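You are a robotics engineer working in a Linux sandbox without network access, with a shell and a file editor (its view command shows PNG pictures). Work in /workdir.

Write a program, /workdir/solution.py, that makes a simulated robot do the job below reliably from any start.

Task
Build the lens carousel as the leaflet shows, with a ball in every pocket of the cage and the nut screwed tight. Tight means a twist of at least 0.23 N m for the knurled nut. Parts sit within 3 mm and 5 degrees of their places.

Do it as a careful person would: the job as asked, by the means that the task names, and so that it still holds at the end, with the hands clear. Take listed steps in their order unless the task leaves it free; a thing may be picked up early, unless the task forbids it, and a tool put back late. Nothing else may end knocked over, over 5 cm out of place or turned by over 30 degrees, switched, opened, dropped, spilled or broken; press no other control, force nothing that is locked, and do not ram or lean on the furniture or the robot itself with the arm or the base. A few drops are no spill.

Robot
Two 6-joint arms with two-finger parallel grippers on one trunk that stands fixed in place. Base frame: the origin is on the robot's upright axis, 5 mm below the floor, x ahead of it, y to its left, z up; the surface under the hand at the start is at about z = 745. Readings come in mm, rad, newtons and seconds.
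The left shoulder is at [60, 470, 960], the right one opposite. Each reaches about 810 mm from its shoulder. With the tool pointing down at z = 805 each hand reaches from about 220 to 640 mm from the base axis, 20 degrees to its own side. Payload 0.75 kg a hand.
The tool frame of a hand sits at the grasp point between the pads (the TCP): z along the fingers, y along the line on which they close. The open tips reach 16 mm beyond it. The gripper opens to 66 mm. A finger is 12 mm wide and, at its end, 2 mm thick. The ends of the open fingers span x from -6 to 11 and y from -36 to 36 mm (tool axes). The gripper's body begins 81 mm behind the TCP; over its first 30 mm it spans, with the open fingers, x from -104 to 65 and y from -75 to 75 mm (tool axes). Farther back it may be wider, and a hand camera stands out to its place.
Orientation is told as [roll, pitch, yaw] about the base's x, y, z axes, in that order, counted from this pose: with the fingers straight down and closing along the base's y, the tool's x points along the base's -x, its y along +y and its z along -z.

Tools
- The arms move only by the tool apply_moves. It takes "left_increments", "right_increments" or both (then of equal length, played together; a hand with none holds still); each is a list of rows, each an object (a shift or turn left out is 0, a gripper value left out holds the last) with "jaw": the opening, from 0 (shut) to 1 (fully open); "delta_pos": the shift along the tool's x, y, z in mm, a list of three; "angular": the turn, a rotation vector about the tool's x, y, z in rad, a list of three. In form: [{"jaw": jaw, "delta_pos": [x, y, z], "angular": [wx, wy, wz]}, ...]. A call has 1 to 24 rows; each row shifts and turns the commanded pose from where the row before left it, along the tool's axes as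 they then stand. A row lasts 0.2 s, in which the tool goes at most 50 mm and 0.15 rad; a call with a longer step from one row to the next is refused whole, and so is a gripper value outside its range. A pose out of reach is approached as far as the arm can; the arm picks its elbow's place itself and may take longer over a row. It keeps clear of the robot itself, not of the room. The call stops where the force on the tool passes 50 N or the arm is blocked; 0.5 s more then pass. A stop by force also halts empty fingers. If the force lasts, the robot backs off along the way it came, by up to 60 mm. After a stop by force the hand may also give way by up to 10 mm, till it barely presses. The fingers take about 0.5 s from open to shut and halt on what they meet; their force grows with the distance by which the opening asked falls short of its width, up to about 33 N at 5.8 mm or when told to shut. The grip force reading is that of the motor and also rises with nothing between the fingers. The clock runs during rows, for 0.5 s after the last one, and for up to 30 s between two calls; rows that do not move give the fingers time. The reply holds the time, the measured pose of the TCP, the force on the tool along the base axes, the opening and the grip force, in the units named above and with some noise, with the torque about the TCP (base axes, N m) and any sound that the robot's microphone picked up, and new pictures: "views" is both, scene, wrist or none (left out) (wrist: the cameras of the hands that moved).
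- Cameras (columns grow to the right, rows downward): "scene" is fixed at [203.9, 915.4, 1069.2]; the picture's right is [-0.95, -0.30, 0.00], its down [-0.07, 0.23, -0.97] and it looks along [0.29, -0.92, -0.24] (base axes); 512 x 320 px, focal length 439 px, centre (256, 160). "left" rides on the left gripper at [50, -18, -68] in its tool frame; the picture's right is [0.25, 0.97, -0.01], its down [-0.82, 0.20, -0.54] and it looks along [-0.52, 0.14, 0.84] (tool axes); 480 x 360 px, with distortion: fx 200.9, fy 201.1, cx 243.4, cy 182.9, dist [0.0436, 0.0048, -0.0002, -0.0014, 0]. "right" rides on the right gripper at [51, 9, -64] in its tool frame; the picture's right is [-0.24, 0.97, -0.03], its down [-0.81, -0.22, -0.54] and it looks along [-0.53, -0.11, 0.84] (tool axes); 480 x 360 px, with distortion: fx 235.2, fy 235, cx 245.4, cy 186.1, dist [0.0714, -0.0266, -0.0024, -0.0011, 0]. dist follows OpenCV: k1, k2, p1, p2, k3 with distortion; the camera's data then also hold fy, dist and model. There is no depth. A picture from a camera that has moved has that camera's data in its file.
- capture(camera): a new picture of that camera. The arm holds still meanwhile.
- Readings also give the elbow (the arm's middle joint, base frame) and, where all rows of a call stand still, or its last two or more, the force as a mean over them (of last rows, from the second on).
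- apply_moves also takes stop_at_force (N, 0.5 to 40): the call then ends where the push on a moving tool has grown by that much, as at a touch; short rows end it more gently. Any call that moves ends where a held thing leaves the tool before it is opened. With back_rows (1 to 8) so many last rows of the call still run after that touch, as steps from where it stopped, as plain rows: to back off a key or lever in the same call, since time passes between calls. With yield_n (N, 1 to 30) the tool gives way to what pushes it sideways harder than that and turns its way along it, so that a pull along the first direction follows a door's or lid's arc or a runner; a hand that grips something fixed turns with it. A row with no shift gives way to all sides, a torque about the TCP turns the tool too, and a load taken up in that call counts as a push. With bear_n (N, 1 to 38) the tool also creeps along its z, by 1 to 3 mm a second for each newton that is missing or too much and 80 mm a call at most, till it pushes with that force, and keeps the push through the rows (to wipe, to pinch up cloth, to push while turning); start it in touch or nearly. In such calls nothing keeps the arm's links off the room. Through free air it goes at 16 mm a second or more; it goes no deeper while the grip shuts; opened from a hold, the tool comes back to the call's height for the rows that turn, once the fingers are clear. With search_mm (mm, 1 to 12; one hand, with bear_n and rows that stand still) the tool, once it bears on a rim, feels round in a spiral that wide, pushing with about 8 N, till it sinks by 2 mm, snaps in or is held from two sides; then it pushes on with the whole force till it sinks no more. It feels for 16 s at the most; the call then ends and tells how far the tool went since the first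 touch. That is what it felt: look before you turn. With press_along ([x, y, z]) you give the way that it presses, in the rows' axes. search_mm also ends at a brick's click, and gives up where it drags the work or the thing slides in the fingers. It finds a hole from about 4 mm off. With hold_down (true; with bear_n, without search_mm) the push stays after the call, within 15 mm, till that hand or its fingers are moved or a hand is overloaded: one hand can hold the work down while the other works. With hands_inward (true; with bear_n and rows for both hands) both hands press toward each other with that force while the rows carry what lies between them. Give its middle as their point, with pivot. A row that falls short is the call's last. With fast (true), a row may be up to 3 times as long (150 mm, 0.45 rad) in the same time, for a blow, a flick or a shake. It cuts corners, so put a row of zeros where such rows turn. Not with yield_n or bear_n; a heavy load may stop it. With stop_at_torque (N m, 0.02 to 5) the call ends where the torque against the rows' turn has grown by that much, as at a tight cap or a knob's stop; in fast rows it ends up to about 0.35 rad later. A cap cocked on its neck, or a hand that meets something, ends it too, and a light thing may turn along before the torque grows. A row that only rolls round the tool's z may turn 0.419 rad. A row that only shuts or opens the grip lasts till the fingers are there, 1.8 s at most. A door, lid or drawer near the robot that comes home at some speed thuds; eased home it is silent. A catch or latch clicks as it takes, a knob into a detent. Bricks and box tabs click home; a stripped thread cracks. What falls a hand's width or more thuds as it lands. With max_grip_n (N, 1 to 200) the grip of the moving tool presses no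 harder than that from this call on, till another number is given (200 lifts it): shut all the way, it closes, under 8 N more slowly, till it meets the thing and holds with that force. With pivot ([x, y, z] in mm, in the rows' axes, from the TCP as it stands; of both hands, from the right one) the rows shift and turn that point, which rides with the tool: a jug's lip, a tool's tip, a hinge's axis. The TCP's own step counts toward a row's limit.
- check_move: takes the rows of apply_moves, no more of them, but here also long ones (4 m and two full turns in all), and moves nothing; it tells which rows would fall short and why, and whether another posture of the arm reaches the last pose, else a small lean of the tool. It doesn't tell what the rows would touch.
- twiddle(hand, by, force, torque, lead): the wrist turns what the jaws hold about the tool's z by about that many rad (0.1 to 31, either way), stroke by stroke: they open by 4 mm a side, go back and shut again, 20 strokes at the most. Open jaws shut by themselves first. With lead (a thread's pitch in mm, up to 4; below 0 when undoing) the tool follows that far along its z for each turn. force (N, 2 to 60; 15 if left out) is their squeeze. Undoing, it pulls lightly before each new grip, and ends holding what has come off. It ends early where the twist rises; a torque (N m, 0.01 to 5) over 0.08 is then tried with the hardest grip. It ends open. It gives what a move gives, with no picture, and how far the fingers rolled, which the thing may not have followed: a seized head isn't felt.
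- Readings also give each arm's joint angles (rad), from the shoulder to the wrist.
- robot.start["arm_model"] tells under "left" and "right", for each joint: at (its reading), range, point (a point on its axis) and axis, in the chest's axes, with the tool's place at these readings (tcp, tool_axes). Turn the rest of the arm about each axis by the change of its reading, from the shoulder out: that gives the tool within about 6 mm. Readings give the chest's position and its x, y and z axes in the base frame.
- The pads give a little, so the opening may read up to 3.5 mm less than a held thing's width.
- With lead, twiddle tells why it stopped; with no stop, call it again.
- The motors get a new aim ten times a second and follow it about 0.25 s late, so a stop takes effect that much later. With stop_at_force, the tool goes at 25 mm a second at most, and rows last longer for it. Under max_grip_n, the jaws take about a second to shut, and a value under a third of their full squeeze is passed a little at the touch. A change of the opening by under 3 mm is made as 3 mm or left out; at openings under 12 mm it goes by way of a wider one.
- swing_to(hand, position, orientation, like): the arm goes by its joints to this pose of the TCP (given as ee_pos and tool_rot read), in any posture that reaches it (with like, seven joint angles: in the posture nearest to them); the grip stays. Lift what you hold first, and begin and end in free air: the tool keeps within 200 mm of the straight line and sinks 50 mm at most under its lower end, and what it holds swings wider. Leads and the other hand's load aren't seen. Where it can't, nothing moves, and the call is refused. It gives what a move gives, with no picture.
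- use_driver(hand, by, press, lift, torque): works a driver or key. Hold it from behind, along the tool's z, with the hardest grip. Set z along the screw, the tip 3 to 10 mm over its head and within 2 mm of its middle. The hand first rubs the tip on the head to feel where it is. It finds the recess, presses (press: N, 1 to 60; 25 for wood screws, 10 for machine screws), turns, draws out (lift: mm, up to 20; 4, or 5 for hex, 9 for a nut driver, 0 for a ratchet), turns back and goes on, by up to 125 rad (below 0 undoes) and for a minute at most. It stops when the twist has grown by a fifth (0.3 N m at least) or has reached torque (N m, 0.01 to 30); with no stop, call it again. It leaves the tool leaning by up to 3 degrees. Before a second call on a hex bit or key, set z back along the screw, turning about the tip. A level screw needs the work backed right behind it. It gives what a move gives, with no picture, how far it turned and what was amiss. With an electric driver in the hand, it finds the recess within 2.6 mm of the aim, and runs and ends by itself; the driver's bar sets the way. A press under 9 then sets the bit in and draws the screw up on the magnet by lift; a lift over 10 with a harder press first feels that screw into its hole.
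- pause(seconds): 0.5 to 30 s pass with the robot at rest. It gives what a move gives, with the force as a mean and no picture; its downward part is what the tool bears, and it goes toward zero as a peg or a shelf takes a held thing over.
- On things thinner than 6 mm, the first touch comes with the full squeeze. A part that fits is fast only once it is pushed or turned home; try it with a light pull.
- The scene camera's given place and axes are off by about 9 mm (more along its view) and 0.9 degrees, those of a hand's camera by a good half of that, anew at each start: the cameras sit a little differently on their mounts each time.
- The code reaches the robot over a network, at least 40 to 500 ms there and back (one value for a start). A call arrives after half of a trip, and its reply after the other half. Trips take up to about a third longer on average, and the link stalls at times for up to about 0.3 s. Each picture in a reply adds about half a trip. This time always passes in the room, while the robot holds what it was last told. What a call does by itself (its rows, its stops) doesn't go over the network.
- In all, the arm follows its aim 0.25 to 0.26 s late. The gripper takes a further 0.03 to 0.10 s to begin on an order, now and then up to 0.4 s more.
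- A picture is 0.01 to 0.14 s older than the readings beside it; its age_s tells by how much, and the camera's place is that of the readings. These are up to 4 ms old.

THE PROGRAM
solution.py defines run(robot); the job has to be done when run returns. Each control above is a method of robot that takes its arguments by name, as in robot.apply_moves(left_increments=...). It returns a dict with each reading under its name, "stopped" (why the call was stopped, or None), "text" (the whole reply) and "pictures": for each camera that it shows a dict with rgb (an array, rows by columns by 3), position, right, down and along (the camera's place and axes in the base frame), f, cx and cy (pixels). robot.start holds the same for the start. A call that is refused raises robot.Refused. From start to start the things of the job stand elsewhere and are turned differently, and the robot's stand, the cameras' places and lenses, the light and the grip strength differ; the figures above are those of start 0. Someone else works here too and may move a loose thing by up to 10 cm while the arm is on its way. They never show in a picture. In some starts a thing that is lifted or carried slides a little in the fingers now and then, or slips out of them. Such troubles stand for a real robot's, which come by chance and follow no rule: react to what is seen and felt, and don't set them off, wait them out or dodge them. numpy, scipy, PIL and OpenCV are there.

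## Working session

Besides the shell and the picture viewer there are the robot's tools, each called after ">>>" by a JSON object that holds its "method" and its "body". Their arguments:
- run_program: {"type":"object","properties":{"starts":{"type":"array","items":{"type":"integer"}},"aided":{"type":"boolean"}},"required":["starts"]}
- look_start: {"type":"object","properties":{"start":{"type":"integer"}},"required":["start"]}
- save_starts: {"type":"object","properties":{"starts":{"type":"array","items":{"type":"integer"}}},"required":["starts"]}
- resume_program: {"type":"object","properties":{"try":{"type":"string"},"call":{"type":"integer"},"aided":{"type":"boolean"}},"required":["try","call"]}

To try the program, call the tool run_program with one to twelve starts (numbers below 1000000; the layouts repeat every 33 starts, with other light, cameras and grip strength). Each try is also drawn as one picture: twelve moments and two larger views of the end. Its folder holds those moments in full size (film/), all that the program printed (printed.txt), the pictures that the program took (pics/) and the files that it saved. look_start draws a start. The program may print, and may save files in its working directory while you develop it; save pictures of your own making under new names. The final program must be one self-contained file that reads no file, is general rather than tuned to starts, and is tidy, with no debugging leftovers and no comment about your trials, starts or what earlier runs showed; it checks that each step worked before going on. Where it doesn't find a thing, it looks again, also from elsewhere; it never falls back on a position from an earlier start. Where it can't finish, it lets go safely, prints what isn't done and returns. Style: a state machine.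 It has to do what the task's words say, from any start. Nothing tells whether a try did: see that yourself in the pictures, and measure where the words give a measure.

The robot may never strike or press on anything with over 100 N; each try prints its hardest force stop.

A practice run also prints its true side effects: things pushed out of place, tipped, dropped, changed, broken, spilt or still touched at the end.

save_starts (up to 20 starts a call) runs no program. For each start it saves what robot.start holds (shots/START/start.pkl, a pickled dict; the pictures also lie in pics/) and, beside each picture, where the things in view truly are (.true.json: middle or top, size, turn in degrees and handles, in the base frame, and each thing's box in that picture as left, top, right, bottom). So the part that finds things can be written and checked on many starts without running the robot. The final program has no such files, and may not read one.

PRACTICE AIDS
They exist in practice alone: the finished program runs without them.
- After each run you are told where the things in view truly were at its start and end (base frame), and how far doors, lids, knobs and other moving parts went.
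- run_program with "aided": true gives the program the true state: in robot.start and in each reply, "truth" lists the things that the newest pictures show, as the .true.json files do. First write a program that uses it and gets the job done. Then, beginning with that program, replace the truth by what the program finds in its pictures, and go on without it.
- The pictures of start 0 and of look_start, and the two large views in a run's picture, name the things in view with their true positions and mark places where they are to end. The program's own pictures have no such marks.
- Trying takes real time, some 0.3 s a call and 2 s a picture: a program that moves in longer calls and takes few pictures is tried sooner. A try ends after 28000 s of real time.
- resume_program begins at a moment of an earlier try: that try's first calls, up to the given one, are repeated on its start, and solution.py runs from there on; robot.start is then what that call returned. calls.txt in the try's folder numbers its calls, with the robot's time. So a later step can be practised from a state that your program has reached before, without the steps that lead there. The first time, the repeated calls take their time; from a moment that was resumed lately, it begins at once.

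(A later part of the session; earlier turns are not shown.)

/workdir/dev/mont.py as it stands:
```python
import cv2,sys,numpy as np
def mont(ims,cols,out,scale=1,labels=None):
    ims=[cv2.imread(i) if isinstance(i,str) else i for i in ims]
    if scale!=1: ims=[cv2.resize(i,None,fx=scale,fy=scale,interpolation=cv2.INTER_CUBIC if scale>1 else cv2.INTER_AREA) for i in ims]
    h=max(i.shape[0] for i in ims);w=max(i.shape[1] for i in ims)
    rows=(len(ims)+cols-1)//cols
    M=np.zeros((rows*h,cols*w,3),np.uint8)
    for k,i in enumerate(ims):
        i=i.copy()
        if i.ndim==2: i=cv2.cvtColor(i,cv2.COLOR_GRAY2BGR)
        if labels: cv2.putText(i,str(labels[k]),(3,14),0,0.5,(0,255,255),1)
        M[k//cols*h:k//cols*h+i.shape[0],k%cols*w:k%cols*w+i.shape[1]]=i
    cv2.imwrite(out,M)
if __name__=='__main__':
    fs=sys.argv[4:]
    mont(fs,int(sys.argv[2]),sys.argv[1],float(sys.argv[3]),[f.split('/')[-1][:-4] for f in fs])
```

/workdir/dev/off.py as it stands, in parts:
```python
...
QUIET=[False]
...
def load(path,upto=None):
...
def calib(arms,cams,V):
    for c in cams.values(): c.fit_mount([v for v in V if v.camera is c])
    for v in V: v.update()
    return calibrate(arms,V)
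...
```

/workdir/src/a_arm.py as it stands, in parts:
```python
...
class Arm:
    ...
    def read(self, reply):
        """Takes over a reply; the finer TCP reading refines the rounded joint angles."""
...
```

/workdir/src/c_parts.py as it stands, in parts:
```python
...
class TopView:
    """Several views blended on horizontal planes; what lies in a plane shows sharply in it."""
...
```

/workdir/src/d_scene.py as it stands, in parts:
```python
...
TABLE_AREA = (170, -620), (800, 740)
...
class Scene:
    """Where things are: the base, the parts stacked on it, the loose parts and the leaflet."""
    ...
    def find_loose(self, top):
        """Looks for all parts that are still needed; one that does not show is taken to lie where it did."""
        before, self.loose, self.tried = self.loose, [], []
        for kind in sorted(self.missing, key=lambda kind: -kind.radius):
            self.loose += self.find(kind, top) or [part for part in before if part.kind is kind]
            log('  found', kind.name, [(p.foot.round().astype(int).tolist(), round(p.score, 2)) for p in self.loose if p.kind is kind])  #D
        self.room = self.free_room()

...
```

```bash
cd /workdir && cat src/a_arm.py
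```

```text
"""Builds the lens carousel: race, bush, cage, nine balls, thrust disc, platter, washer and nut.

All lengths are in mm and all angles in rad. A hand's pose is that of the point between its
fingertips, corrected for the joint errors that the cameras reveal.
"""
from dataclasses import dataclass, field, replace
from functools import lru_cache

import cv2
import numpy as np
from scipy.spatial import cKDTree
from scipy.spatial.transform import Rotation

UP = np.array([0.0, 0.0, 1.0])
FINGERS_DOWN = np.diag([-1.0, 1.0, -1.0])
TIP = np.array([2.0, 0.0, 16.0])
FULL_OPENING = 66.0
WRIST_NEAREST, WRIST_REACH, WRIST_ROLL = 175.0, 594.0, 2.92
JOINTS = [0, 1, 3, 4, 5, 6]
JOINT_STIFFNESS = np.array([120.0, 240.0, 240.0, 60.0, 100.0, 8.0])
JOINT_PLAY = np.array([0.002, 0.013, 0.007, 0.003, 0.005, 0.005])


class Trouble(Exception):
    """A step did not work out; the state machine decides what to try next."""


# ---------------------------------------------------------------- geometry

def turn(vector):
    return cv2.Rodrigues(np.asarray(vector, float))[0]


def turn_vector(rotation):
    return Rotation.from_matrix(rotation).as_rotvec()


def attitude(heading, lean=0.0):
    """Fingers down, facing the heading, with the tips swung forward by the lean."""
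    return turn([0, 0, heading]) @ turn([0, -lean, 0]) @ FINGERS_DOWN


def direction(angle):
    return np.stack([np.cos(angle), np.sin(angle), np.zeros_like(angle)], -1)


def bearing(vector):
    return np.arctan2(vector[1], vector[0])


def flat(vector):
    """Horizontal length."""
    return np.hypot(vector[..., 0], vector[..., 1])


def at_height(point, z):
    return np.array([point[0], point[1], z], float)


def wrap(angle, period=2 * np.pi):
    return (angle + period / 2) % period - period / 2


def lattice(*axes):
    return np.stack(np.meshgrid(*axes, indexing="ij"), -1).reshape(-1, len(axes))


def robust_step(residuals, x, weight, width, stiffness, rest=0.0):
    """One Gauss-Newton step under a Cauchy loss, with springs that pull x toward rest."""
    r = residuals(x)
    jacobian = np.array([(residuals(x + d) - r) / 0.01 for d in 0.01 * np.eye(len(x))]).T
    w = weight / (width ** 2 + r ** 2)
    normal = jacobian.T @ (jacobian * w[:, None]) + np.diag(stiffness)
    return x - np.linalg.solve(normal, jacobian.T @ (w * r) + stiffness * (x - rest))


# ---------------------------------------------------------------- arms

class Arm:
    """One arm: its kinematics, its readings, and moves that make up for its soft joints."""

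    def __init__(self, robot, side):
        self.robot, self.side = robot, side
        self.sign = 1 if side == "left" else -1
        model, chest = robot.start["arm_model"][side], np.array(robot.start["chest position"])
        self.home = np.array(model["at"])[JOINTS]
        self.limits = np.array(model["range"])[JOINTS]
        self.points = np.array(model["point"])[JOINTS] + chest
        self.axes = np.array(model["axis"])[JOINTS]
        self.axes /= np.linalg.norm(self.axes, axis=1, keepdims=True)
        self.home_tcp = np.array(model["tcp"]) + chest
        self.home_axes = turn(turn_vector(np.array(model["tool_axes"]).T))
        self.shoulder = self.points[1]
        self.lengths = np.linalg.norm(np.diff(self.points[[1, 2, 4]], axis=0), axis=1)
        self.tip_to_wrist = (self.points[4] - self.home_tcp) @ self.home_axes - TIP
        self.handedness = np.sign(self.axes[5] @ self.home_axes[:, 2])
        self.error = np.zeros(9)  # joint offsets in hundredths of a rad, then the stand's shift
        self.trim = np.zeros(6)  # what the command must exceed the goal by: shift, then turn
        self.flank = np.zeros(6)  # the side of its play that each joint was last driven to
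        self.bend = np.zeros(6)  # how far the joints are sent on in order to press
        self.read(robot.start)
        self.command = self.chain(self.q)[:2]
        self.goal = self.pose()

    def chain(self, q):
        """TCP position, tool axes and Jacobian at the given joint angles."""
        rotation, shift, points, axes = np.eye(3), np.zeros(3), [], []
        for point, axis, angle in zip(self.points, self.axes, q - self.home):
            points.append(rotation @ point + shift)
            axes.append(rotation @ axis)
            step = turn(axis * angle)
            shift = shift + rotation @ (point - step @ point)
            rotation = rotation @ step
        tcp = rotation @ self.home_tcp + shift
        jacobian = np.vstack([np.cross(axes, tcp - np.array(points)).T, np.array(axes).T])
        return tcp, rotation @ self.home_axes, jacobian

    def pose(self, q=None):
        tcp, axes, _ = self.chain((self.q if q is None else q) + self.error[:6] / 100)
        return tcp + self.error[6:] + axes @ TIP, axes

    @property
    def tip(self):
        return self.pose()[0]

    def wrist(self, tip, axes):
        """Where the wrist is for this pose, counted from the shoulder."""
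        return tip - self.error[6:] + axes @ self.tip_to_wrist - self.shoulder

    def arm_angles(self, wrist):
        """Swing, shoulder and elbow angles for a place of the wrist, up to constants."""
        (upper, fore), span = self.lengths, np.linalg.norm(wrist)
        lift = np.arcsin(wrist[2] / span) + np.arccos((upper ** 2 + span ** 2 - fore ** 2) / (2 * upper * span))
        bend = np.arccos((span ** 2 - upper ** 2 - fore ** 2) / (2 * upper * fore))
        return np.array([bearing(wrist) * self.axes[0, 2], -lift, bend])

    def solve(self, tip, axes):
        """Joint readings at which the hand has this pose, or None if it is out of reach."""
        wrist = self.wrist(tip, axes)
        if np.linalg.norm(wrist) > self.lengths.sum() - 2:
            return None
        q = self.home.copy()
        q[:3] += wrap(self.arm_angles(wrist) - self.arm_angles(self.points[4] - self.shoulder))
        frame = np.array([self.axes[3], self.axes[4], np.cross(self.axes[3], self.axes[4])])
        rest = self.home_axes @ self.chain(q)[1].T @ axes @ self.home_axes.T @ turn(self.axes[4] * self.home[4])
        q[3:] = wrap(Rotation.from_matrix(frame @ rest @ frame.T).as_euler("XYX") + self.home[3:] * [1, 0, 1])
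        q -= self.error[:6] / 100
        q[5] = np.clip(q[5], -WRIST_ROLL, WRIST_ROLL)
        inside = (q > self.limits[:, 0] + 0.04) & (q < self.limits[:, 1] - 0.04)
        return q if inside.all() and q[4] > 0.1 else None

    def reaches(self, tip, axes):
        """Whether the pose is well within reach and away from the wrist's singularity."""
        wrist = self.wrist(tip, axes)
        if np.linalg.norm(wrist) > WRIST_REACH or flat(wrist) < WRIST_NEAREST:
            return False
        q = self.solve(tip, axes)
        return q is not None and q[4] > 0.3 and abs(q[3]) < 2.2 and abs(q[5]) < 2.6

    def within_reach(self, tip, axes):
        """The pose, shifted along the arm if it is too far out or too near."""
        wrist = self.wrist(tip, axes)
        radius = np.clip(flat(wrist), WRIST_NEAREST, np.sqrt(WRIST_REACH ** 2 - wrist[2] ** 2))
        return tip + (radius - flat(wrist)) * direction(bearing(wrist)), axes

    def read(self, reply):
        """Takes over a reply; the finer TCP reading refines the rounded joint angles."""
        self.reply = reply
        q = np.array(self.reading("joint angles"))[JOINTS]
        tcp, axes, jacobian = self.chain(q)
        measured = Rotation.from_euler("xyz", self.reading("tool_rot")).as_matrix() @ FINGERS_DOWN
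        weight = np.repeat([10.0, 2000.0], 3)
        jacobian = jacobian * weight[:, None]
        gap = weight * np.r_[self.reading("ee_pos") - tcp, turn_vector(measured @ axes.T)]
        self.q = q + np.linalg.solve(jacobian.T @ jacobian + 4e6 * np.eye(6), jacobian.T @ gap)
        self.opening = self.reading("grip_width")

    def reading(self, name):
        return self.reply[f"{self.side}_{name}"]

    def play(self, rows, **options):
        for first in range(0, len(rows), 24):
            self.read(self.robot.apply_moves(**{f"{self.side}_increments": rows[first:first + 24]}, **options))
            short = [key for key in self.reply if key.startswith(f"{self.side} hand ")]
            reason = self.reply["stopped"] or (short[0] if short else None)
            if reason:
                log('   stop', self.side, reason)  #D
                self.command, self.goal, self.bend = self.chain(self.q)[:2], self.pose(), np.zeros(6)
                raise Trouble(reason)

    def rows_to(self, tcp, axes):
        """Rows that take the commanded pose to the given one."""
        origin, origin_axes = self.command
        swing = turn_vector(origin_axes.T @ axes)
        count = int(max(np.linalg.norm(tcp - origin) / 49, np.linalg.norm(swing) / 0.145)) + 1
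        rows = []
        for t in np.arange(1, count + 1) / count:
            here, now = self.command
            self.command = origin + (tcp - origin) * t, origin_axes @ turn(swing * t)
            rows.append({"delta_pos": (now.T @ (self.command[0] - here)).tolist(),
                         "angular": turn_vector(now.T @ self.command[1]).tolist()})
        return rows

    def path(self, first, end, step):
        """Joint angles on the way from the given ones to a pose, or None if there is no way.

        The wrist circles the shoulder and the fingertips change their height evenly.
        """
        last = self.solve(*end)
        if first is None or last is None:
            return None
        start = self.pose(first)
        origin, target = (np.array([bearing(self.wrist(*pose)), flat(self.wrist(*pose)), pose[0][2]])
                          for pose in (start, end))
        count = int(max(np.linalg.norm(end[0] - start[0]) / step, abs(last - first).max() / 0.12)) + 1
        path = []
        for t in np.arange(1, count + 1) / count:
            axes = self.pose(first + (last - first) * t)[1]
            swing, radius, height = origin + (target - origin) * t
            path.append(self.solve(at_height(radius * direction(swing) - self.wrist(np.zeros(3), axes), height), axes))
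        return None if any(q is None for q in path) else path

    def move(self, tip, axes=None, step=35.0, learn=0.7, press=0.0, slack=24.0):
        """Goes to a pose and learns from where the hand came to rest; it gives up if that is off by the slack.

        With press, the joints are sent on by as much as a purely upward force would bend them back,
        which lets a free hand sink by that many mm and makes a blocked one push straight down.
        """
        tip, axes = np.array(tip, float), self.goal[1] if axes is None else axes
        path = self.path(self.q, (tip, axes), step)
        if path is None:
            raise Trouble(f"the {self.side} hand cannot get there")
        self.goal, before, rows = (tip, axes), self.q + self.bend, []
        for q in path:
            levers = self.chain(q)[2][2]
            self.bend = -press * (levers / JOINT_STIFFNESS) / (levers ** 2 / JOINT_STIFFNESS).sum()
            self.flank = np.clip(self.flank + (q + self.bend - before) / 0.001, -1, 1)
            before = q + self.bend
            tcp, now, _ = self.chain(before + self.flank * JOINT_PLAY)
            rows += self.rows_to(tcp + self.trim[:3], turn(self.trim[3:]) @ now)
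        self.play(rows)
        here, now = self.pose()
        log('   mv', self.side[0], tip, 'e', here - tip, 'trim', self.trim[:3], 'F', self.reading('force'), self.opening, *([f'press {press}'] if press else []))  #D
        if np.linalg.norm(tip - here) > slack + press:
            self.relax()
            raise Trouble(f"the {self.side} hand is held up")
        self.trim += learn * np.r_[np.clip(tip - here, -8, 8), turn_vector(axes @ now.T)]

    def relax(self):
        """Stops pushing against whatever the hand touches."""
        self.move(*self.pose(), learn=0, slack=np.inf)

    def settle(self, tip, sideways=1.5, upright=2.0, tries=4):
        """Repeats a move until the fingertips rest within the tolerances."""
        for _ in range(tries):
            miss = self.tip - tip
            if flat(miss) < sideways and abs(miss[2]) < upright:
                break
            self.move(tip, step=12, learn=0.35)

    def roll(self, angle):
        """Turns the last joint alone; a positive angle screws in."""
        count = int(abs(angle) / 0.41) + 1
        self.command = self.command[0], self.command[1] @ turn(angle * UP)
        self.goal = self.goal[0], self.goal[1] @ turn(angle * UP)
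        self.play([{"angular": [0, 0, angle / count]}] * count)

    def roll_back(self):
        self.roll(0.07 - WRIST_ROLL - self.handedness * self.q[5])

    def set_jaw(self, opening):
        if abs(opening - self.opening) > 1.5:
            self.play([{"jaw": float(np.clip(opening / FULL_OPENING, 0, 1))}])

    def feel(self, name, count):
        """The upward part of the force or torque, as a mean over several readings."""
        values = []
        for _ in range(count):
            self.play([{}])
            values.append(self.reading(name)[2])
        return np.mean(values)
```

```bash
cd /workdir && cat src/c_parts.py
```

```text
# ---------------------------------------------------------------- parts

@dataclass(frozen=True)
class Kind:
    """A round part at nominal size."""
    name: str
    tubes: tuple  # coaxial bodies: outer radius, inner radius, bottom, top
    rims: tuple  # circles that show as edges: radius, height; the first two are the plainest
    colours: tuple = ()  # circles of known colour: radius, height, colour

    @property
    def radius(self):
        return self.tubes[0][0]

    @property
    def height(self):
        return self.tubes[-1][3]


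# Lowest and highest brightness (against the picture's median), redness and yellowness.
WOOD = ((-1.2, 0.25, 0.25), (1.2, 1.0, 1.5))
STEEL = ((-1.5, -0.13, -0.2), (1.5, 0.15, 0.22))
WHITE = ((0.0, -0.12, -0.15), (2.0, 0.17, 0.27))
BLACK = ((-2.5, -0.12, -0.17), (-0.35, 0.13, 0.2))
BRASS = ((-1.2, 0.0, 0.85), (1.4, 0.5, 2.5))
BRONZE = ((-1.2, 0.26, 0.38), (1.2, 0.8, 1.2))
MIRRORING_BRONZE = ((-1.2, 0.1, 0.2), (1.2, 0.8, 1.2))

BASE = Kind("base", ((85, 0, 0, 15), (32.7, 0, 15, 22), (4, 0, 22, 83.5)),
            ((85, 15), (32, 22.2), (85, 0), (32.7, 15), (3.2, 83.5)), ((60, 15, WOOD), (22, 22, STEEL)))
RACE = Kind("race", ((56, 33.5, 0, 6),),
            ((56, 6), (33.5, 6), (56, 0), (33.5, 0)), ((38, 6, STEEL), (52, 6, STEEL)))
BUSH = Kind("bush", ((8, 4.5, 0, 43.5),),
            ((8, 42), (4.5, 43.5), (8, 0)), ((8, 22, MIRRORING_BRONZE), (6.2, 43.5, BRONZE)))
CAGE = Kind("cage", ((58, 8.5, 0, 4.5), (14, 8.5, 4.5, 13)),
            ((58, 4.5), (8.5, 13), (58, 0), (14, 13)), ((27, 4.5, WHITE),))
BALL = Kind("ball", ((8, 0, 2, 14),),
            ((8, 8), (5.7, 12)), ((3.5, 14, STEEL),))
DISC = Kind("disc", ((56, 8.5, 0, 2), (14, 8.5, 2, 11.5)),
            ((56, 2), (8.5, 11.5), (56, 0), (14, 11.5)), ((24, 2, STEEL), (45, 2, STEEL)))
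PLATTER = Kind("platter", ((85, 8.5, 0, 11.5), (22.5, 8.5, 11.5, 25.5)),
               ((85, 11.5), (8.5, 25.5), (85, 0), (22, 25.5)), ((55, 11.5, WOOD), (15, 25.5, WOOD)))
WASHER = Kind("washer", ((14, 4.8, 0, 3),),
              ((14, 3), (4.8, 3), (14, 0), (4.8, 0)), ((9.5, 3, BRASS),))
NUT = Kind("nut", ((16, 4, 0, 15.8),),
           ((16, 15.8), (4, 15.8), (16, 0)), ((10, 15.8, BLACK),))
POCKETS, POCKET_CIRCLE, POCKET_RADIUS = 9, 45.0, 8.7


def circle(radius, height):
    """Points round a horizontal circle, and its tangents."""
    angles = np.linspace(0, 2 * np.pi, int(18 + 0.8 * radius), endpoint=False)
    return radius * direction(angles) + height * UP, direction(angles + np.pi / 2)


@lru_cache(maxsize=None)
def skin(kind):
    rings = []
    for outer, inner, bottom, top in kind.tubes:
        rings += [circle(radius, top)[0] for radius in np.arange(outer, inner, -9.0)]
        rings += [circle(outer, height)[0][::2] for height in np.arange(bottom, top - 3, 7.0)]
    return np.vstack(rings)


def ball_outline(eye):
    """A polished ball's silhouette and the horizon that it mirrors."""
    middle = BALL.radius * UP
    sight = (eye - middle) / np.linalg.norm(eye - middle)
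    across = np.linalg.svd(sight[None])[2][[1, 2, 0]]
    points, tangents = circle(BALL.radius, 0)
    horizon = sight + points / BALL.radius - 0.08 * UP
    horizon *= BALL.radius / np.linalg.norm(horizon, axis=1, keepdims=True)
    onward = np.roll(horizon, -1, 0) - np.roll(horizon, 1, 0)
    return np.vstack([points @ across, horizon]) + middle, np.vstack([tangents @ across, onward])


def likeness(tones, colour):
    """1 for tones within the colour's range, falling to 0 outside it."""
    outside = (tones - np.clip(tones, *colour)) / [0.3, 0.1, 0.15]
    return np.exp(-(outside ** 2).sum(-1))


@dataclass(eq=False)
class Part:
    """A part somewhere in the room; its foot is the middle of its underside."""
    kind: Kind
    foot: np.ndarray
    size: float
    axes: np.ndarray = field(default_factory=lambda: np.eye(3))
    score: float = 0.0

    @property
    def tilt(self):
        return np.arccos(np.clip(self.axes[2, 2], -1, 1))

    def world(self, points):
        return self.foot + self.size * points @ self.axes.T

    def local(self, points):
        return (points - self.foot) @ self.axes / self.size

    def changed(self, x):
        """Shifted (mm), turned (hundredths of a rad) and grown (percent)."""
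        return replace(self, foot=self.foot + x[:3], axes=turn(x[3:6] / 100) @ self.axes,
                       size=self.size * (1 + x[6] / 100))

    def moved(self, shift):
        return replace(self, foot=self.foot + shift)

    def surface(self):
        """Points all over the part."""
        return self.world(skin(self.kind))

    def distance(self, points):
        """About how far the points are from the part, its holes counted as solid."""
        points = self.local(points)
        return self.size * np.min([np.max([flat(points) - radius, bottom - points[..., 2], points[..., 2] - top], 0)
                                   for radius, _, bottom, top in self.kind.tubes], 0)

    def pockets(self):
        """Middles of the cage's pockets at its upper face, in its own frame."""
        return POCKET_CIRCLE * direction(np.arange(POCKETS) * 2 * np.pi / POCKETS) + CAGE.tubes[0][3] * UP

    def outline(self, eye):
        """Edge points and their tangents as seen from the eye, in the part's own frame."""
        eye = self.local(eye)
        if self.kind is BALL:
            return ball_outline(eye)
        curves = [circle(*rim) for rim in self.kind.rims]
        for radius, _, bottom, top in self.kind.tubes:
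            if top - bottom > 20 and flat(eye) > radius:
                heights = np.arange(bottom + 2, top - 2, 2.5)[:, None] * UP
                for angle in bearing(eye) + np.array([-1, 1]) * np.arccos(radius / flat(eye)):
                    curves.append((radius * direction(angle) + heights, np.tile(UP, (len(heights), 1))))
        if self.kind is CAGE:
            points, tangents = circle(POCKET_RADIUS, 0)
            curves += [(points[::2] + middle, tangents[::2]) for middle in self.pockets()]
        return tuple(np.vstack(column) for column in zip(*curves))

    def hides(self, points, eye):
        """Which of the points this part covers from the eye."""
        points = self.local(points)
        sight = self.local(eye) - points
        nearest = -(points[:, :2] * sight[:, :2]).sum(1) / (flat(sight) ** 2 + 1e-9)
        covered = np.zeros(len(points), bool)
        for outer, inner, bottom, top in self.kind.tubes:
            enter, leave = np.sort(np.clip([(z - points[:, 2]) / (sight[:, 2] + 1e-9)
                                            for z in (bottom + 0.1, top - 0.1)], 0, 1), 0)
            radii = [flat(points + t[:, None] * sight) for t in (enter, leave, np.clip(nearest, enter, leave))]
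            covered |= (leave > enter) & (radii[2] < outer - 0.1) & (np.maximum(*radii[:2]) > inner + 0.1)
        return covered

    def visible(self, view, others=()):
        """The outline's points that show in a view: own frame, pixels and picture normals."""
        points, tangents = self.outline(view.eye)
        world = self.world(points)
        pixels = view.pixels(world)
        shown = (sample(view.clear, pixels) > 0) & ((world - view.eye) @ view.axes[:, 2] > 20)
        for part in (*others, self):
            if shown.any() and (part is not self or self.kind is not BALL):
                shown &= ~part.hides(world, view.eye)
        normal = normals(pixels, view.pixels(self.world(points + 0.1 * tangents)))
        return points[shown], pixels[shown], normal[shown]


def edge_agreement(view, pixels, normal, spacing=1.0):
    """Near 1 where the picture has a clear edge across the normal, about 0 on plain or busy ground."""
    along = normal[..., ::-1] * [1, -1]
    across, lengthwise = (((view.tones(pixels + spacing * d) - view.tones(pixels - spacing * d)) ** 2).sum(-1)
                          for d in (normal, along))
    return (across - lengthwise) / (across + lengthwise + 0.01)


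def nearest_edges(view, pixels, normal, reach):
    """The best edge within reach along each normal, and how far to trust it."""
    offsets = np.arange(-reach, reach + 0.01, 0.25)
    normal, along = normal[:, None], (normal[:, ::-1] * [1, -1])[:, None]
    line = pixels[:, None] + normal * offsets[:, None]
    before, after = (np.mean([sample(view.colour, line + side * normal + a * along) for a in (-1, 0, 1)], 0)
                     for side in (-0.7, 0.7))
    rise = np.linalg.norm((after - before) / before.mean(1, keepdims=True) @ TONES.T, axis=2)
    peaks = np.zeros_like(rise)
    peaks[:, 1:-1] = rise[:, 1:-1] * (rise[:, 1:-1] >= np.maximum(rise[:, :-2], rise[:, 2:]))
    best = (peaks * np.exp(-(offsets / reach) ** 2)).argmax(1)
    index = np.arange(len(pixels))
    return line[index, best], np.clip(peaks[index, best] / 0.12, 0, 1) ** 2


def fit(part, views, others=(), shift=5.0, rise=5.0, tilt=0.0, grow=0.0, reaches=(5, 3, 2, 1.5)):
    """Fits a part to the edges in the views; the arguments tell how far off it may be."""
    spread = np.array([shift, shift, rise, 100 * tilt, 100 * tilt, 10 * (part.kind is CAGE), 100 * grow]) + 1e-3
    x = np.zeros(7)
    for reach in reaches:
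        sights = [(view, *part.changed(x).visible(view, others)) for view in views]
        matches = [(view, points, normal, *nearest_edges(view, pixels, normal, reach))
                   for view, points, pixels, normal in sights if len(points) > 5]
        if not matches:
            return replace(part, score=0.0)

        def misses(y):
            trial = part.changed(y)
            return np.concatenate([((view.pixels(trial.world(points)) - edges) * normal).sum(1)
                                   for view, points, normal, edges, _ in matches])

        trust = 0.2 * np.concatenate([match[-1] for match in matches])
        for _ in range(2):
            x = robust_step(misses, x, trust, reach / 3, spread ** -2.0)
    part = part.changed(x)
    agreement = np.concatenate([edge_agreement(view, *part.visible(view, others)[1:]) for view, *_ in matches])
    part.score = agreement.sum() / (len(agreement) + 5)
    return part


def snap(part, views, shifts, others=()):
    """The part moved by that one of the shifts at which its outline agrees best with the views."""
    total = np.zeros(len(shifts))
    for view in views:
        points, _, normal = part.visible(view, others)
        some = slice(None, None, len(points) // 120 + 1)
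        pixels = view.pixels(part.world(points[some]) + shifts[:, None])
        total += (edge_agreement(view, pixels, normal[some], 1.5) * sample(view.clear, pixels)).sum(1)
    return part.moved(shifts[(total - 0.01 * np.linalg.norm(shifts, axis=1)).argmax()])


def shifts_within(sideways, upright, step):
    across, up = (step * np.arange(-round(span / step), round(span / step) + 1) for span in (sideways, upright / 1.5))
    return lattice(across, across, 1.5 * up)


def best_views(part, views, count=6):
    """The views that show the most of a part, from near and from above."""
    def merit(view):
        sight = view.eye - part.foot
        return len(part.visible(view)[0]) * sight[2] ** 2 / np.linalg.norm(sight) ** 3

    return sorted(views, key=merit)[-count:]


def colour_match(part, views, others=()):
    """How well the part's least fitting face has its colour, in the better half of the views."""
    matches = []
    for radius, height, colour in part.kind.colours:
        points, values = part.world(circle(radius, height)[0]), []
        for view in views:
            pixels = view.pixels(points)
            shown = sample(view.clear, pixels) > 0
            for other in (*others, part):
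                shown &= ~other.hides(points, view.eye)
            if shown.sum() > 3:
                values.append(likeness(view.tones(pixels[shown]), colour).mean())
        matches.append(np.mean(sorted(values)[len(values) // 2:]) if values else 0.0)
    return min(matches)


def sparkle(ball, views, others, unseen):
    """How much fine contrast shows where a ball would be; the last argument stands in if no view shows it."""
    grid, values = lattice(*[np.linspace(-6, 6, 11)] * 2), []
    for view in views:
        sight = (view.eye - ball.foot) / np.linalg.norm(view.eye - ball.foot)
        points = ball.world(7 * UP) + ball.size * grid @ np.linalg.svd(sight[None])[2][1:]
        pixels = view.pixels(points)
        hidden = any(other.hides(points + 8 * sight, view.eye).any() for other in others)
        if sample(view.clear, pixels).all() and not hidden:
            ripple = cv2.Laplacian(view.tones(pixels)[:, 0].reshape(11, 11), -1).ravel()
            values.append(np.median(abs(ripple[flat(grid) < 4.4])))
    return np.mean(values) if values else unseen


def turned_to_pockets(cage, views):
    """The cage turned about its axis so that its pockets lie on those in the views."""
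    def agreement(trial):
        return sum(edge_agreement(view, *trial.visible(view)[1:], spacing=2.0).sum() for view in views)

    steps = np.linspace(-np.pi / POCKETS, np.pi / POCKETS, 20, endpoint=False)
    return max((replace(cage, axes=cage.axes @ turn(angle * UP)) for angle in steps), key=agreement)


class TopView:
    """Several views blended on horizontal planes; what lies in a plane shows sharply in it."""

    def __init__(self, views, low, high, cell):
        self.views, self.low, self.cell = views, np.array(low[:2], float), cell
        self.coarse = np.ceil((np.array(high[:2]) - self.low) / (8 * cell)).astype(int)
        self.planes = {}

    def place(self, index, z):
        return at_height(self.low + self.cell * np.array(index), z)

    def pixels(self, points):
        return ((points[..., :2] - self.low) / self.cell)[..., ::-1]

    def plane(self, z):
        """Tones, edge directions (as doubled angles) and coverage at about this height."""
        z = 4 * round(z / 4)
        if z not in self.planes:
            grid = lattice(*(start + self.cell * (8 * np.arange(n) + 3.5) for start, n in zip(self.low, self.coarse)),
                           [z]).reshape(*self.coarse, 3)
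            total, cover = 1e-9, 1e-9
            for view in self.views:
                sight = view.eye - grid
                steep = (sight[..., 2] / np.linalg.norm(sight, axis=2)) ** 8 * (200 / sight[..., 2]) ** 2
                maps = cv2.resize(np.dstack([view.pixels(grid), steep]).astype(np.float32), None, fx=8, fy=8)
                soft = np.clip(2 * cv2.blur(view.clear.astype(np.float32), (31, 31), borderType=cv2.BORDER_CONSTANT) - 1, 0, 1)
                values = sample(np.dstack([view.colour / view.level, soft * view.clear]), maps[..., :2])
                weight = values[..., 3:] * maps[..., 2:]
                total, cover = total + weight * values[..., :3], cover + weight
            tones = np.log(total / cover) @ TONES.T
            seen = cv2.erode((cover[..., 0] > 0.003).astype(np.uint8), np.ones((3, 3)))
            gx, gy = (cv2.Sobel(tones, -1, *order, scale=0.25) for order in ((0, 1), (1, 0)))
            xx, yy, xy = (gx * gx).sum(2), (gy * gy).sum(2), (gx * gy).sum(2)
            self.planes[z] = tones, np.array([xx - yy, 2 * xy]) * (seen / (xx + yy + 0.005)), seen
        return self.planes[z]

    def ring(self, radius):
        """A ring's weights, and the directions that edges along it have."""
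        steps = self.cell * np.arange(-int(radius / self.cell) - 2, int(radius / self.cell) + 3)
        offsets = steps[:, None] + 1j * steps
        weights = np.exp(-((abs(offsets) - radius) / self.cell) ** 2)
        doubled = 2 * np.angle(offsets)
        return weights / weights.sum(), np.array([np.cos(doubled), np.sin(doubled)])

    def response(self, kind, z, size):
        """How much each spot looks like the part, standing at height z."""
        shape = 0
        for radius, height in kind.rims[:2]:
            weights, directions = self.ring(radius * size)
            for channel, along in zip(self.plane(z + height * size)[1], directions):
                shape = shape + cv2.filter2D(channel, -1, weights * along) / 2
        radius, height, colour = kind.colours[-1]
        tones, _, seen = self.plane(z + height * size)
        return shape * (0.2 + cv2.filter2D(likeness(tones, colour) * seen, -1, self.ring(radius * size)[0]))

    def candidates(self, kind, levels, sizes, count):
        """The likeliest places for a part, the best first."""
        options = lattice(levels, sizes)
        responses = np.array([self.response(kind, *option) for option in options], np.float32)
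        best = responses.max(0)
        window = np.ones((2 * int(min(kind.radius, 30) / self.cell) + 1,) * 2)
        peaks = np.argwhere((best == cv2.dilate(best, window)) & (best > 0.08))
        parts = []
        for i, j in sorted(peaks, key=lambda peak: -best[tuple(peak)])[:count]:
            z, size = options[responses[:, i, j].argmax()]
            parts.append(Part(kind, self.place((i, j), z), size, score=best[i, j]))
        return parts


def confirm(guess, views, others=(), sideways=6.0, upright=6.0, grow=0.0):
    """Fits a part near a guess and scores it by its edges and its colour."""
    views = best_views(guess, views)
    wide = guess.kind.radius > 50
    part = snap(guess, views, shifts_within(sideways, upright, 1.5), others)
    if part.kind is CAGE:
        part = turned_to_pockets(part, views)
    part = fit(part, views, others, rise=upright / 2, tilt=0.1 * (wide and guess.kind is not BASE), grow=grow,
               reaches=(8, 5, 3, 2, 1.5) if wide else (3, 2, 1.5))
    colour = colour_match(part, views, others)
    if part.kind is BALL:
        part.score *= colour ** 2 * min(1, sparkle(part, views[-3:], others, 0.25) / 0.25)
    else:
        part.score *= np.sqrt(colour)
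    return part


def plausible(part, strictness=1.0):
    return part.score > strictness * (0.26 if part.kind is BALL else 0.48)
```

```bash
cd /workdir && cat runs/021_start44/printed.txt; tail -3 runs/021_start44/calls.txt; cat dev/off.py; cat tmp/sv.py; cat dev/replay.py; cat dev/dump.py; ls runs/021_start41 runs/020_start44
```

```text
35 63.2 s apply_moves
36 65.3 s apply_moves
37 66.3 s apply_moves
# offline harness: exec the sources, rebuild views from a log.pkl
import glob,pickle,types,sys,time
import numpy as np
sys.path.insert(0,'/workdir/dev')
from mont import mont
np.set_printoptions(precision=1,suppress=True,linewidth=220)
QUIET=[False]
def log(*a):
    if not QUIET[0]: print(*[round(float(x),2) if isinstance(x,(float,np.floating)) else x for x in a])
def truth(n): return ''
for _f in sorted(glob.glob('/workdir/src/[a-m]_*.py')): exec(compile(open(_f).read(),_f,'exec'))
def load(path,upto=None):
    L=pickle.load(open(f'/workdir/runs/{path}/log.pkl','rb'));rb=types.SimpleNamespace(start=L[0][2])
    arms=[Arm(rb,'right'),Arm(rb,'left')];cams={a.side:Camera(a) for a in arms};V=[];T={}
    for i,(n,k,o) in enumerate(L):
        if 'left_ee_pos' in o: last=o
        for h,p in (o.get('pictures') or {}).items():
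            if h in cams:
                cams[h].arm.read(last);v=View(cams[h],p);v.call=i;v.truth=o.get('truth') or [];V.append(v)
                if len(V)<=22:
                  for t in v.truth:
                    nm=t['name'].split()[-1];c=np.r_[t['centre'][:2],t['foot_top_z'][0] if nm!='ball' and t['tilt']<2 else t['centre'][2]-t['size'][2]/2,t['tilt'],t['yaw'],t['size'][0]]
                    if all(flat(c-d)>5 for d in T.setdefault(nm,[])): T[nm].append(c)
        if upto and len(V)>=upto: break
    return arms,cams,V,T
def calib(arms,cams,V):
    for c in cams.values(): c.fit_mount([v for v in V if v.camera is c])
    for v in V: v.update()
    return calibrate(arms,V)
def unview(d):
    v=View.__new__(View);v.camera=Camera.__new__(Camera);vars(v.camera).update(d['cam']);vars(v).update(d);v.colour=cv2.GaussianBlur(d["rgb"].astype(np.float32),(0,0),0.7)+25;return v
def unpart(t): return Part({k.name:k for k in GRIPS}[t[0]],*t[1:])
def studies(run,states=None):
    K={k.name:k for k in GRIPS}
    for d in pickle.load(open(f'/workdir/tmp/st_{run}.pkl','rb')):
        if states and d['state'] not in states: continue
        s=Scene.__new__(Scene);vars(s).update(d['scene']);s.base=unpart(s.base);s.stack=[K[n] for n in s.stack];s.loose=[unpart(p) for p in s.loose];s.duds=[]
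        V=[unview(v) for v in d['views']]
        for v in V: v.clear=v.camera.clear_pixels(v.opening)
        T={}
        for v in V:
            for t in v.truth:
                nm=t['name'].split()[-1];c=np.r_[t['centre'][:2],t['foot_top_z'][0] if nm!='ball' and t['tilt']<2 else t['centre'][2]-t['size'][2]/2,t['tilt'],t['yaw'],t['size'][0]]
                if all(flat(c-e)>5 for e in T.setdefault(nm,[])): T[nm].append(c)
        yield types.SimpleNamespace(state=d['state'],point=d['point'],views=V,scene=s,T=T,run=run)
exec(open('dev/off.py').read());QUIET[0]=True
for run in sys.argv[1:]:
    arms,cams,V,T=load(run,22);V=[v for v in V if 0<v.call<=(38 if run[:3]!='015' else 99)]
    t0=time.time();spots=calib(arms,cams,V);s=Scene(TopView(V,*TABLE_AREA,1.6),spots);s.find_loose(s.top);off=s.base.foot-T['base'][0][:3]
    def e(p): return min([flat(t[:3]+off-p.foot) for t in T.get(p.kind.name,[])]+[999])
    print(run,f'{time.time()-t0:.0f}s',' '.join(f'{p.kind.name[0] if p.kind is not BALL else ""}{int(100*p.score)}{"!" if e(p)>9 else ""}' for p in s.loose),'miss',[(k,t[:2].astype(int).tolist(),bool(s.screened(t[:3]+off))) for k in [k.name for k in SEATS] for t in T.get(k,[]) if all(p.kind.name!=k or flat(t[:3]+off-p.foot)>9 for p in s.loose)],flush=True)
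# replay(run, patch): runs that try's own solution.py against its recorded replies; patch(G) may hook its globals
import pickle,os,io,contextlib
class End(BaseException): pass
def replay(run,patch,upto=None):
    L=pickle.load(open(f'/workdir/runs/{run}/log.pkl','rb'));src=open(f'/workdir/runs/{run}/solution.py').read().replace("open('log.txt', 'w')","open('/dev/null','w')")
    G={'__name__':'__main__'};exec(compile(src,run,'exec'),G);patch(G)
    class R:
        start=L[0][2];Refused=type('Refused',(Exception,),{});i=0
        def __getattr__(s,n):
            def f(**k):
                R.i+=1
                if R.i>=(upto or len(L)): raise End
                if L[R.i][0]=='refused': raise R.Refused()
                if L[R.i][0]!=n or set(L[R.i][1])!=set(k): print('diverged at',R.i);raise End
                return L[R.i][2]
            return f
    try:
        with contextlib.redirect_stdout(io.StringIO()) if not G.get('LOUD') else contextlib.nullcontext(): G['_run'](G['_Spy'](R()))
    except End: pass
    return G,R.i
# dump.py runs... -> tmp/st_<run>.pkl : every study (and the first survey) with its views, scene state and truth; load with off.studies(run)
exec(open('/workdir/dev/replay.py').read())
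import sys,numpy as np
def pt(p): return (p.kind.name,p.foot,p.size,p.axes,p.score)
for run in sys.argv[1:]:
    D=[]
    def patch(G):
        def vw(v): c=v.camera;return dict(rgb=v.rgb,eye=v.eye,axes=v.axes,opening=v.opening,level=v.level,call=v.call,truth=v.truth,side=c.arm.side,cam={k:x for k,x in vars(c).items() if k!='arm'})
        def sc(s): return dict(base=pt(s.base),size=s.size,leaflet=s.leaflet,outline=s.outline,stack=[k.name for k in s.stack],loose=[pt(p) for p in s.loose],cage_axes=s.cage_axes,filled=s.filled.copy())
        vi=G['View'].__init__
        def ni(s,*a): vi(s,*a);s.call=len(G['_CALLS'])-1;s.truth=G['_T'].get('t',[])
        G['View'].__init__=ni
        old=G['Hand'].study
        def new(s,point,distance):
            v=old(s,point,distance);f=sys._getframe(1);f=f.f_back if f.f_code.co_name=='study_stack' else f
            D.append(dict(state=f.f_code.co_name,point=point,views=[vw(x) for x in v],scene=sc(s.scene)));return v
        G['Hand'].study=new
        fl=G['Scene'].find_loose
        def nf(s,top): fl(s,top);D.append(dict(state='survey',point=None,views=[vw(x) for x in top.views],scene=sc(s)))
        G['Scene'].find_loose=nf
    print(run,replay(run,patch)[1],len(D),flush=True);pickle.dump(D,open(f'/workdir/tmp/st_{run}.pkl','wb'))
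runs/020_start44:
calls.txt
film
film.png
log.pkl
log.txt
pics
printed.txt
solution.py

runs/021_start41:
calls.txt
film
film.png
log.pkl
log.txt
pics
printed.txt
solution.py
```

```bash
cd /workdir && cat src/b_cam.py; cat > tmp/mem.py <<'E'
exec(open('dev/off.py').read());QUIET[0]=True
import resource
def m(s): print(s,resource.getrusage(0).ru_maxrss//1024,round(time.process_time(),1),flush=True)
m('start');arms,cams,V,T=load(sys.argv[1],22);V=[v for v in V if 0<v.call<=38];m('load')
spots=calib(arms,cams,V);m('calib');s=Scene(TopView(V,*TABLE_AREA,1.6),spots);m('scene');s.find_loose(s.top);m('loose')
E
OMP_NUM_THREADS=1 python tmp/mem.py 020_start44; free -m
```

```text
# ---------------------------------------------------------------- cameras

# Corners of a finger in the tool frame, with y counted outward from its pad.
FINGER = np.array([(7.63, 2.16, 16), (7.63, 0, 16), (-2.05, 0, 16), (14.9, 17.8, -20), (-15.1, 3.57, -20),
                   (-2, 2, 16), (15, 3.5, -20), (-15, 18, -20), (-29, 7, -58), (24, 32, -45), (24, 6, -45)])
# Stretches of its silhouette: two corners, and the shares of the way between them that are used.
FINGER_EDGES = [(3, 0, np.linspace(0, 0.92, 20)), (1, 2, np.linspace(0.2, 0.8, 8)),
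                (2, 4, np.linspace(0.05, 1, 20))]
# Log red, green and blue to brightness, redness and yellowness.
TONES = np.array([[1 / 3, 1 / 3, 1 / 3], [1.2, -1.2, 0], [0.6, 0.6, -1.2]], np.float32)


def sample(image, pixels):
    """Interpolated image values at an array of pixel positions."""
    count = pixels.size // 2
    grid = np.zeros((count // 512 + 1, 512, 2), np.float32)
    grid.reshape(-1, 2)[:count] = pixels.reshape(-1, 2)
    values = cv2.remap(image, grid, None, cv2.INTER_LINEAR, borderMode=cv2.BORDER_REPLICATE)
    return values.reshape((-1,) + image.shape[2:])[:count].reshape(pixels.shape[:-1] + image.shape[2:])


def normals(pixels, ahead):
    """Unit normals of a picture curve, from its points and points a little farther along."""
    along = ahead - pixels
    along /= np.linalg.norm(along, axis=-1, keepdims=True) + 1e-9
    return np.stack([-along[..., 1], along[..., 0]], -1)


class Camera:
    """A hand's camera: its lens and where it sits in the tool frame."""

    def __init__(self, arm):
        self.arm = arm
        picture = arm.robot.start["pictures"][arm.side]
        self.focus = np.array([picture["f"], picture.get("fy", picture["f"])])
        self.centre = np.array([picture["cx"], picture["cy"]])
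        self.distortion = np.array(picture.get("dist", np.zeros(5)), float)
        self.size = picture["rgb"].shape[:2]
        tool = Rotation.from_euler("xyz", arm.reading("tool_rot")).as_matrix() @ FINGERS_DOWN
        self.place = tool.T @ (np.array(picture["position"]) - arm.reading("ee_pos"))
        self.axes = tool.T @ turn(turn_vector(np.array([picture[k] for k in ("right", "down", "along")]).T))

    def pixels(self, points):
        """Where points given in the camera's own frame appear."""
        depth = np.maximum(points[..., 2], 1.0)
        x, y = points[..., 0] / depth, points[..., 1] / depth
        r = np.minimum(x * x + y * y, 2.6)
        k1, k2, p1, p2, k3 = self.distortion
        gain = 1 + r * (k1 + r * (k2 + r * k3))
        bent = [x * gain + 2 * p1 * x * y + p2 * (r + 2 * x * x), y * gain + p1 * (r + 2 * y * y) + 2 * p2 * x * y]
        return np.stack(bent, -1) * self.focus + self.centre

    def rays(self, pixels):
        lens = np.array([[self.focus[0], 0, self.centre[0]], [0, self.focus[1], self.centre[1]], [0, 0, 1]])
        straight = cv2.undistortPoints(np.array(pixels, float).reshape(-1, 1, 2), lens, self.distortion)
        rays = np.c_[straight[:, 0], np.ones(len(straight))]
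        return rays / np.linalg.norm(rays, axis=1, keepdims=True)

    def clear_pixels(self, opening):
        """1 where the picture shows the room, 0 on the fingers and at the border."""
        mask = np.ones(self.size, np.uint8)
        for side in (-1, 1):
            corners = (FINGER + [0, opening / 2, 0]) * [1, side, 1]
            pixels = self.pixels((corners - self.place) @ self.axes)
            cv2.fillConvexPoly(mask, cv2.convexHull(pixels.astype(np.int32)), 0)
        return cv2.erode(mask, np.ones((9, 9)), borderType=cv2.BORDER_CONSTANT, borderValue=0)

    def fit_mount(self, views):
        """Corrects the camera's place from the outline of the open fingers."""
        grey = np.mean([view.colour.mean(2) for view in views], 0)
        opening = np.mean([view.opening for view in views])
        points, ahead = [], []
        for side in (-1, 1):
            corners = (FINGER + [0, opening / 2, 0]) * [1, side, 1]
            for a, b, shares in FINGER_EDGES:
                points.append(corners[a] + np.outer(shares, corners[b] - corners[a]))
                ahead.append(points[-1] + 0.01 * side * (corners[b] - corners[a]))
        points, ahead = np.vstack(points), np.vstack(ahead)

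        def seen(x, what=points):
            return self.pixels((what - self.place - x[:3]) @ turn(x[3:] / 100) @ self.axes)

        tips = points[:, 2] > 4
        normal = normals(seen(np.zeros(6)), seen(np.zeros(6), ahead))
        shifts = lattice(*[np.arange(-20.0, 20.1)] * 3)
        pixels = self.pixels((points[tips] - self.place - shifts[:, None]) @ self.axes)
        rise = np.log(sample(grey, pixels + 2 * normal[tips]) / sample(grey, pixels - 2 * normal[tips]))
        x = np.r_[shifts[np.clip(rise, -0.3, 0.4).sum(1).argmax()], 0, 0, 0]
        for reach in (8, 5, 3, 2, 1.5, 1.5):
            pixels, offsets = seen(x), np.arange(-reach, reach + 0.01, 0.25)
            line = pixels[:, None] + normal[:, None] * offsets[:, None]
            rise = sample(grey, line + 0.7 * normal[:, None]) - sample(grey, line - 0.7 * normal[:, None])
            crest = np.clip(rise - 0.7 * rise.max(1, keepdims=True), 0, None) + 1e-9
            edges = pixels + normal * (crest @ offsets / crest.sum(1))[:, None]
            inside = ((pixels > 3) & (pixels < np.array(self.size[::-1]) - 4)).all(1)
            weight = np.clip(rise.max(1) / 15, 0, 1) ** 2 * inside
            for _ in range(3):
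                x = robust_step(lambda y: ((seen(y) - edges) * normal).sum(1), x, weight, reach / 5,
                                np.repeat([0.05, 2.5], 3))
        log('mount', self.arm.side, x, np.median(abs(((seen(x) - edges) * normal).sum(1))), weight.mean())  #D
        self.place, self.axes = self.place + x[:3], turn(x[3:] / 100) @ self.axes

    def look(self):
        """Lets the hand come to rest and takes a picture."""
        self.arm.play([{}], views="wrist")
        pictures = self.arm.reply.get("pictures") or {}
        if self.arm.side not in pictures:
            pictures = self.arm.robot.capture(camera=self.arm.side)["pictures"]
        return View(self, pictures[self.arm.side])


class View:
    """A hand camera's picture with the joint readings that it was taken at."""

    def __init__(self, camera, picture):
        self.camera, self.q, self.opening = camera, camera.arm.q, camera.arm.opening
        self.rgb = picture["rgb"]  #D
        self.colour = cv2.GaussianBlur(picture["rgb"].astype(np.float32), (0, 0), 0.7) + 25
        self.update()

    def locate(self):
        tip, axes = self.camera.arm.pose(self.q)
        self.eye, self.axes = tip + axes @ (self.camera.place - TIP), axes @ self.camera.axes

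    def update(self):
        self.locate()
        self.clear = self.camera.clear_pixels(self.opening)
        self.level = np.median(self.colour[self.clear > 0].mean(1))

    def pixels(self, points):
        return self.camera.pixels((points - self.eye) @ self.axes)

    def tones(self, pixels):
        return np.log(sample(self.colour, pixels) / self.level) @ TONES.T

    def features(self):
        """Rays (camera frame) and descriptors of the picture's distinct spots."""
        grey = np.clip((np.log(self.colour).mean(2) - 3.3) * 108, 0, 255).astype(np.uint8)
        spots, descriptors = cv2.SIFT_create(500, contrastThreshold=0.015).detectAndCompute(
            grey, cv2.erode(self.clear, np.ones((9, 9))))
        if len(spots) < 2:
            return np.zeros((0, 3)), np.zeros((0, 128))
        return self.camera.rays([s.pt for s in spots]), np.sqrt(descriptors / descriptors.sum(1, keepdims=True))


def matching_rays(views):
    """Spots that two views share: the two views' indices and the two rays."""
    features = [view.features() for view in views]
    pairs, rays = [], []
    for i, (rays_i, marks_i) in enumerate(features):
        for j, (rays_j, marks_j) in enumerate(features[:i]):
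            if not len(rays_i) or not len(rays_j):
                continue
            distance = 1 - marks_i @ marks_j.T
            best, nearest = distance.argmin(1), np.sort(distance, 1)[:, :2]
            good = (nearest[:, 0] < 0.55 * nearest[:, 1]) & (distance.argmin(0)[best] == np.arange(len(best)))
            pairs += [(i, j)] * good.sum()
            rays += list(zip(rays_i[good], rays_j[best[good]]))
    return np.array(pairs), np.array(rays)


def calibrate(arms, views):
    """Finds the arms' joint offsets and shifts at which the rays of shared spots meet; returns those spots."""
    pairs, rays = matching_rays(views)
    if len(pairs) < 60:
        raise Trouble("the pictures have too little in common to calibrate the arms")

    def sight_lines(x):
        for arm, error in zip(arms, x.reshape(len(arms), -1)):
            arm.error = error
        for view in views:
            view.locate()
        axes = np.array([view.axes for view in views])[pairs]
        return np.array([view.eye for view in views])[pairs], np.einsum("nkij,nkj->nki", axes, rays)

    def misses(x):
        eyes, lines = sight_lines(x)
        across = np.cross((eyes[:, 1] - eyes[:, 0])[:, None], lines)
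        return (across[:, 0] * lines[:, 1]).sum(1) / np.sqrt((across ** 2).sum((1, 2)) + 1)

    x = np.concatenate([arm.error for arm in arms])
    spread = np.tile([1.5, 1.5, 1.5, 5, 5, 5, 5, 5, 3], len(arms))
    for width in np.geomspace(0.06, 0.002, 24):
        x = robust_step(misses, x, 0.3, width, spread ** -2.0)
    met = abs(misses(x)) < 0.003
    same = np.array([v.camera.arm.sign for v in views])[pairs].sum(1)  #D
    log('calib', x, [(int((same == k).sum()), int(met[same == k].sum())) for k in (-2, 0, 2)], np.median(abs(misses(x))[met]) * 1e3)  #D
    eyes, lines = sight_lines(x)
    met &= (lines[:, 0] * lines[:, 1]).sum(1) < 0.99
    off_line = np.eye(3) - lines[met, :, :, None] * lines[met, :, None, :]
    spots = np.linalg.solve(off_line.sum(1), (off_line @ eyes[met, :, :, None]).sum(1))[..., 0]
    company = cKDTree(spots).query_ball_point(spots, 6.0, return_length=True)
    return spots[company >= 4]
start 79 0.5
load 276 0.8
calib 483 3.4
scene 651 13.0
loose 651 24.5
               total        used        free      shared  buff/cache   available
Mem:            3984         319        3363          13         530        3665
Swap:              0           0           0
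```

```bash
cd /workdir && grep -v '^   mv\|^   pic' runs/021_start33/log.txt | cut -c1-230 | sed -n 1,60p; grep -c . runs/021_start33/log.txt
```

```text
== survey right None 0.0 1
mount right [-9.3  4.2 16.4  0.6 -0.2  0.4] 0.06 0.91
mount left [ 4.1 -6.8 -7.5 -0.5 -0.3  0.1] 0.05 1.0
calib [ 1.2  0.4  0.4 -2.3 -0.3  7.9 -0.  -1.9  0.5  1.2  0.3  0.1 -2.8 -0.  -3.1  0.   1.9 -0.5] [(334, 166), (557, 282), (659, 374)] 0.63
  base [465.1  14.4 743.3] 169.16 [(466, 14, 745, 0, 78)]
  found platter [([459, 332, 753], 0.76)]
  found cage [([517, -338, 751], 0.84)]
  found race [([472, -181, 760], 0.8)]
  found disc [([342, -160, 750], 0.76)]
  found nut [([320, -259, 751], 0.85)]
  found washer [([343, -337, 759], 0.81)]
  found bush [([388, -265, 753], 0.73)]
  found ball [([324, 323, 758], 0.65), ([322, 415, 757], 0.59), ([395, 221, 752], 0.46), ([344, 366, 752], 0.45), ([331, 179, 752], 0.37), ([506, 153, 744], 0.31), ([553, 219, 752], 0.19)]
== inspect left race 59.1 39
  stack [465.2  15.2 743.6] moved [0.1 0.7 0.3] 0.78 [(466, 14, 745, 0, 78)]
  seat? race [-0.4  0.2 -0.5] 1.5 0.3 0.0 [(473, -181, 762, 0, 76)]
== fetch_base left race 94.4 43
  shift [-35.  45.   0.] [646.0, 552.0]
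  grip base -0.76 e [-0.9  0.4 -0.7]
== inspect left race 108.3 55
  stack [429.9  61.2 743.9] moved [ 0.7 -0.5  0.2] 0.83 [(431, 59, 745, 0, 77)]
  seat? race [-0.2  0.4 -3.9] 0.52 0.26 0.0 [(473, -181, 762, 0, 76)]
== fetch_base left race 113.9 60
== choose left race 113.9 60
  costs [0.49928797485677, inf]
== inspect right race 89.3 61
  stack [428.3  59.8 744.4] moved [-1.6 -1.5  0.6] 0.87 [(431, 59, 745, 0, 77)]
  seat? race [ 0.4  1.1 -1.6] 1.23 0.2 0.22 [(473, -181, 762, 0, 76)]
== fetch_base right race 124.4 65
== choose right race 124.4 65
  costs [0.45521918504774606, inf]
== take right race 124.4 65
  close race [ 471.  -181.3  760.6] d [-0.5  0.2  0.7] 0.5 0.83 lead 0.8 [(473, -181, 762, 0, 76)]
  plan 0.49 [  81.2   48.  -100. ]
  grip race -0.29 e [ 1.3 -0.3  0.4]
  load race [-0.4 -0.3 -0.2] at [ 4.7 45.4  1.1] tilt 2.8 score 0.58 [ 468.3 -181.2  787.1] [(472, -181, 788, 1, 75)]
== thread_on right race 139.2 77
  load race [ 0.2  0.1 -0.1] at [ 4.9 45.5  1.1] tilt 0.96 score 0.58 [427.6  57.5 847.4] [(432, 57, 851, 3, 61)]
  stack [428.   60.3 744.4] moved [-0.2  0.5 -0. ] 0.77 [(431, 59, 745, 0, 77)]
== inspect right race 157.9 93
  stack [426.6  63.7 744.6] moved [-1.4  3.4  0.2] 0.76 [(430, 63, 745, 0, 78)]
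  seat? race [ 2.4 -1.2  4.6] 2.13 0.75 1.0 [(433, 61, 769, 4, 61)]
== inspect left race 117.7 99
  stack [428.4  65.1 743.8] moved [ 1.8  1.4 -0.8] 0.67 [(430, 63, 745, 0, 78)]
  seat? race [ 2.2 -1.7  4.9] 2.19 0.69 1.0 [(433, 61, 769, 4, 61)]
== fetch_base left race 174.6 103
== choose left race 174.6 103
  costs [1.0117173443558012, 1.0728219947833835]
== inspect right race 168.6 104
  stack [426.9  63.7 744.4] moved [-1.6 -1.4  0.6] 0.75 [(430, 63, 745, 0, 78)]
  seat? race [ 2.2 -1.   4.5] 1.63 0.73 1.0 [(433, 61, 769, 4, 61)]
== fetch_base right race 185.6 108
== choose right race 185.6 108
  costs [1.0576743547823002, 0.7944809947058995]
== inspect left race 178.6 109
  stack [428.2  65.  743.9] moved [ 1.4  1.3 -0.5] 0.67 [(430, 63, 745, 0, 78)]
  seat? race [ 2.1 -1.7  5. ] 2.17 0.69 1.0 [(433, 61, 769, 4, 61)]
== fetch_base left race 196.4 113
== choose left race 196.4 113
  costs [1.0102700934794204, 1.0301599314045267]
1270
```

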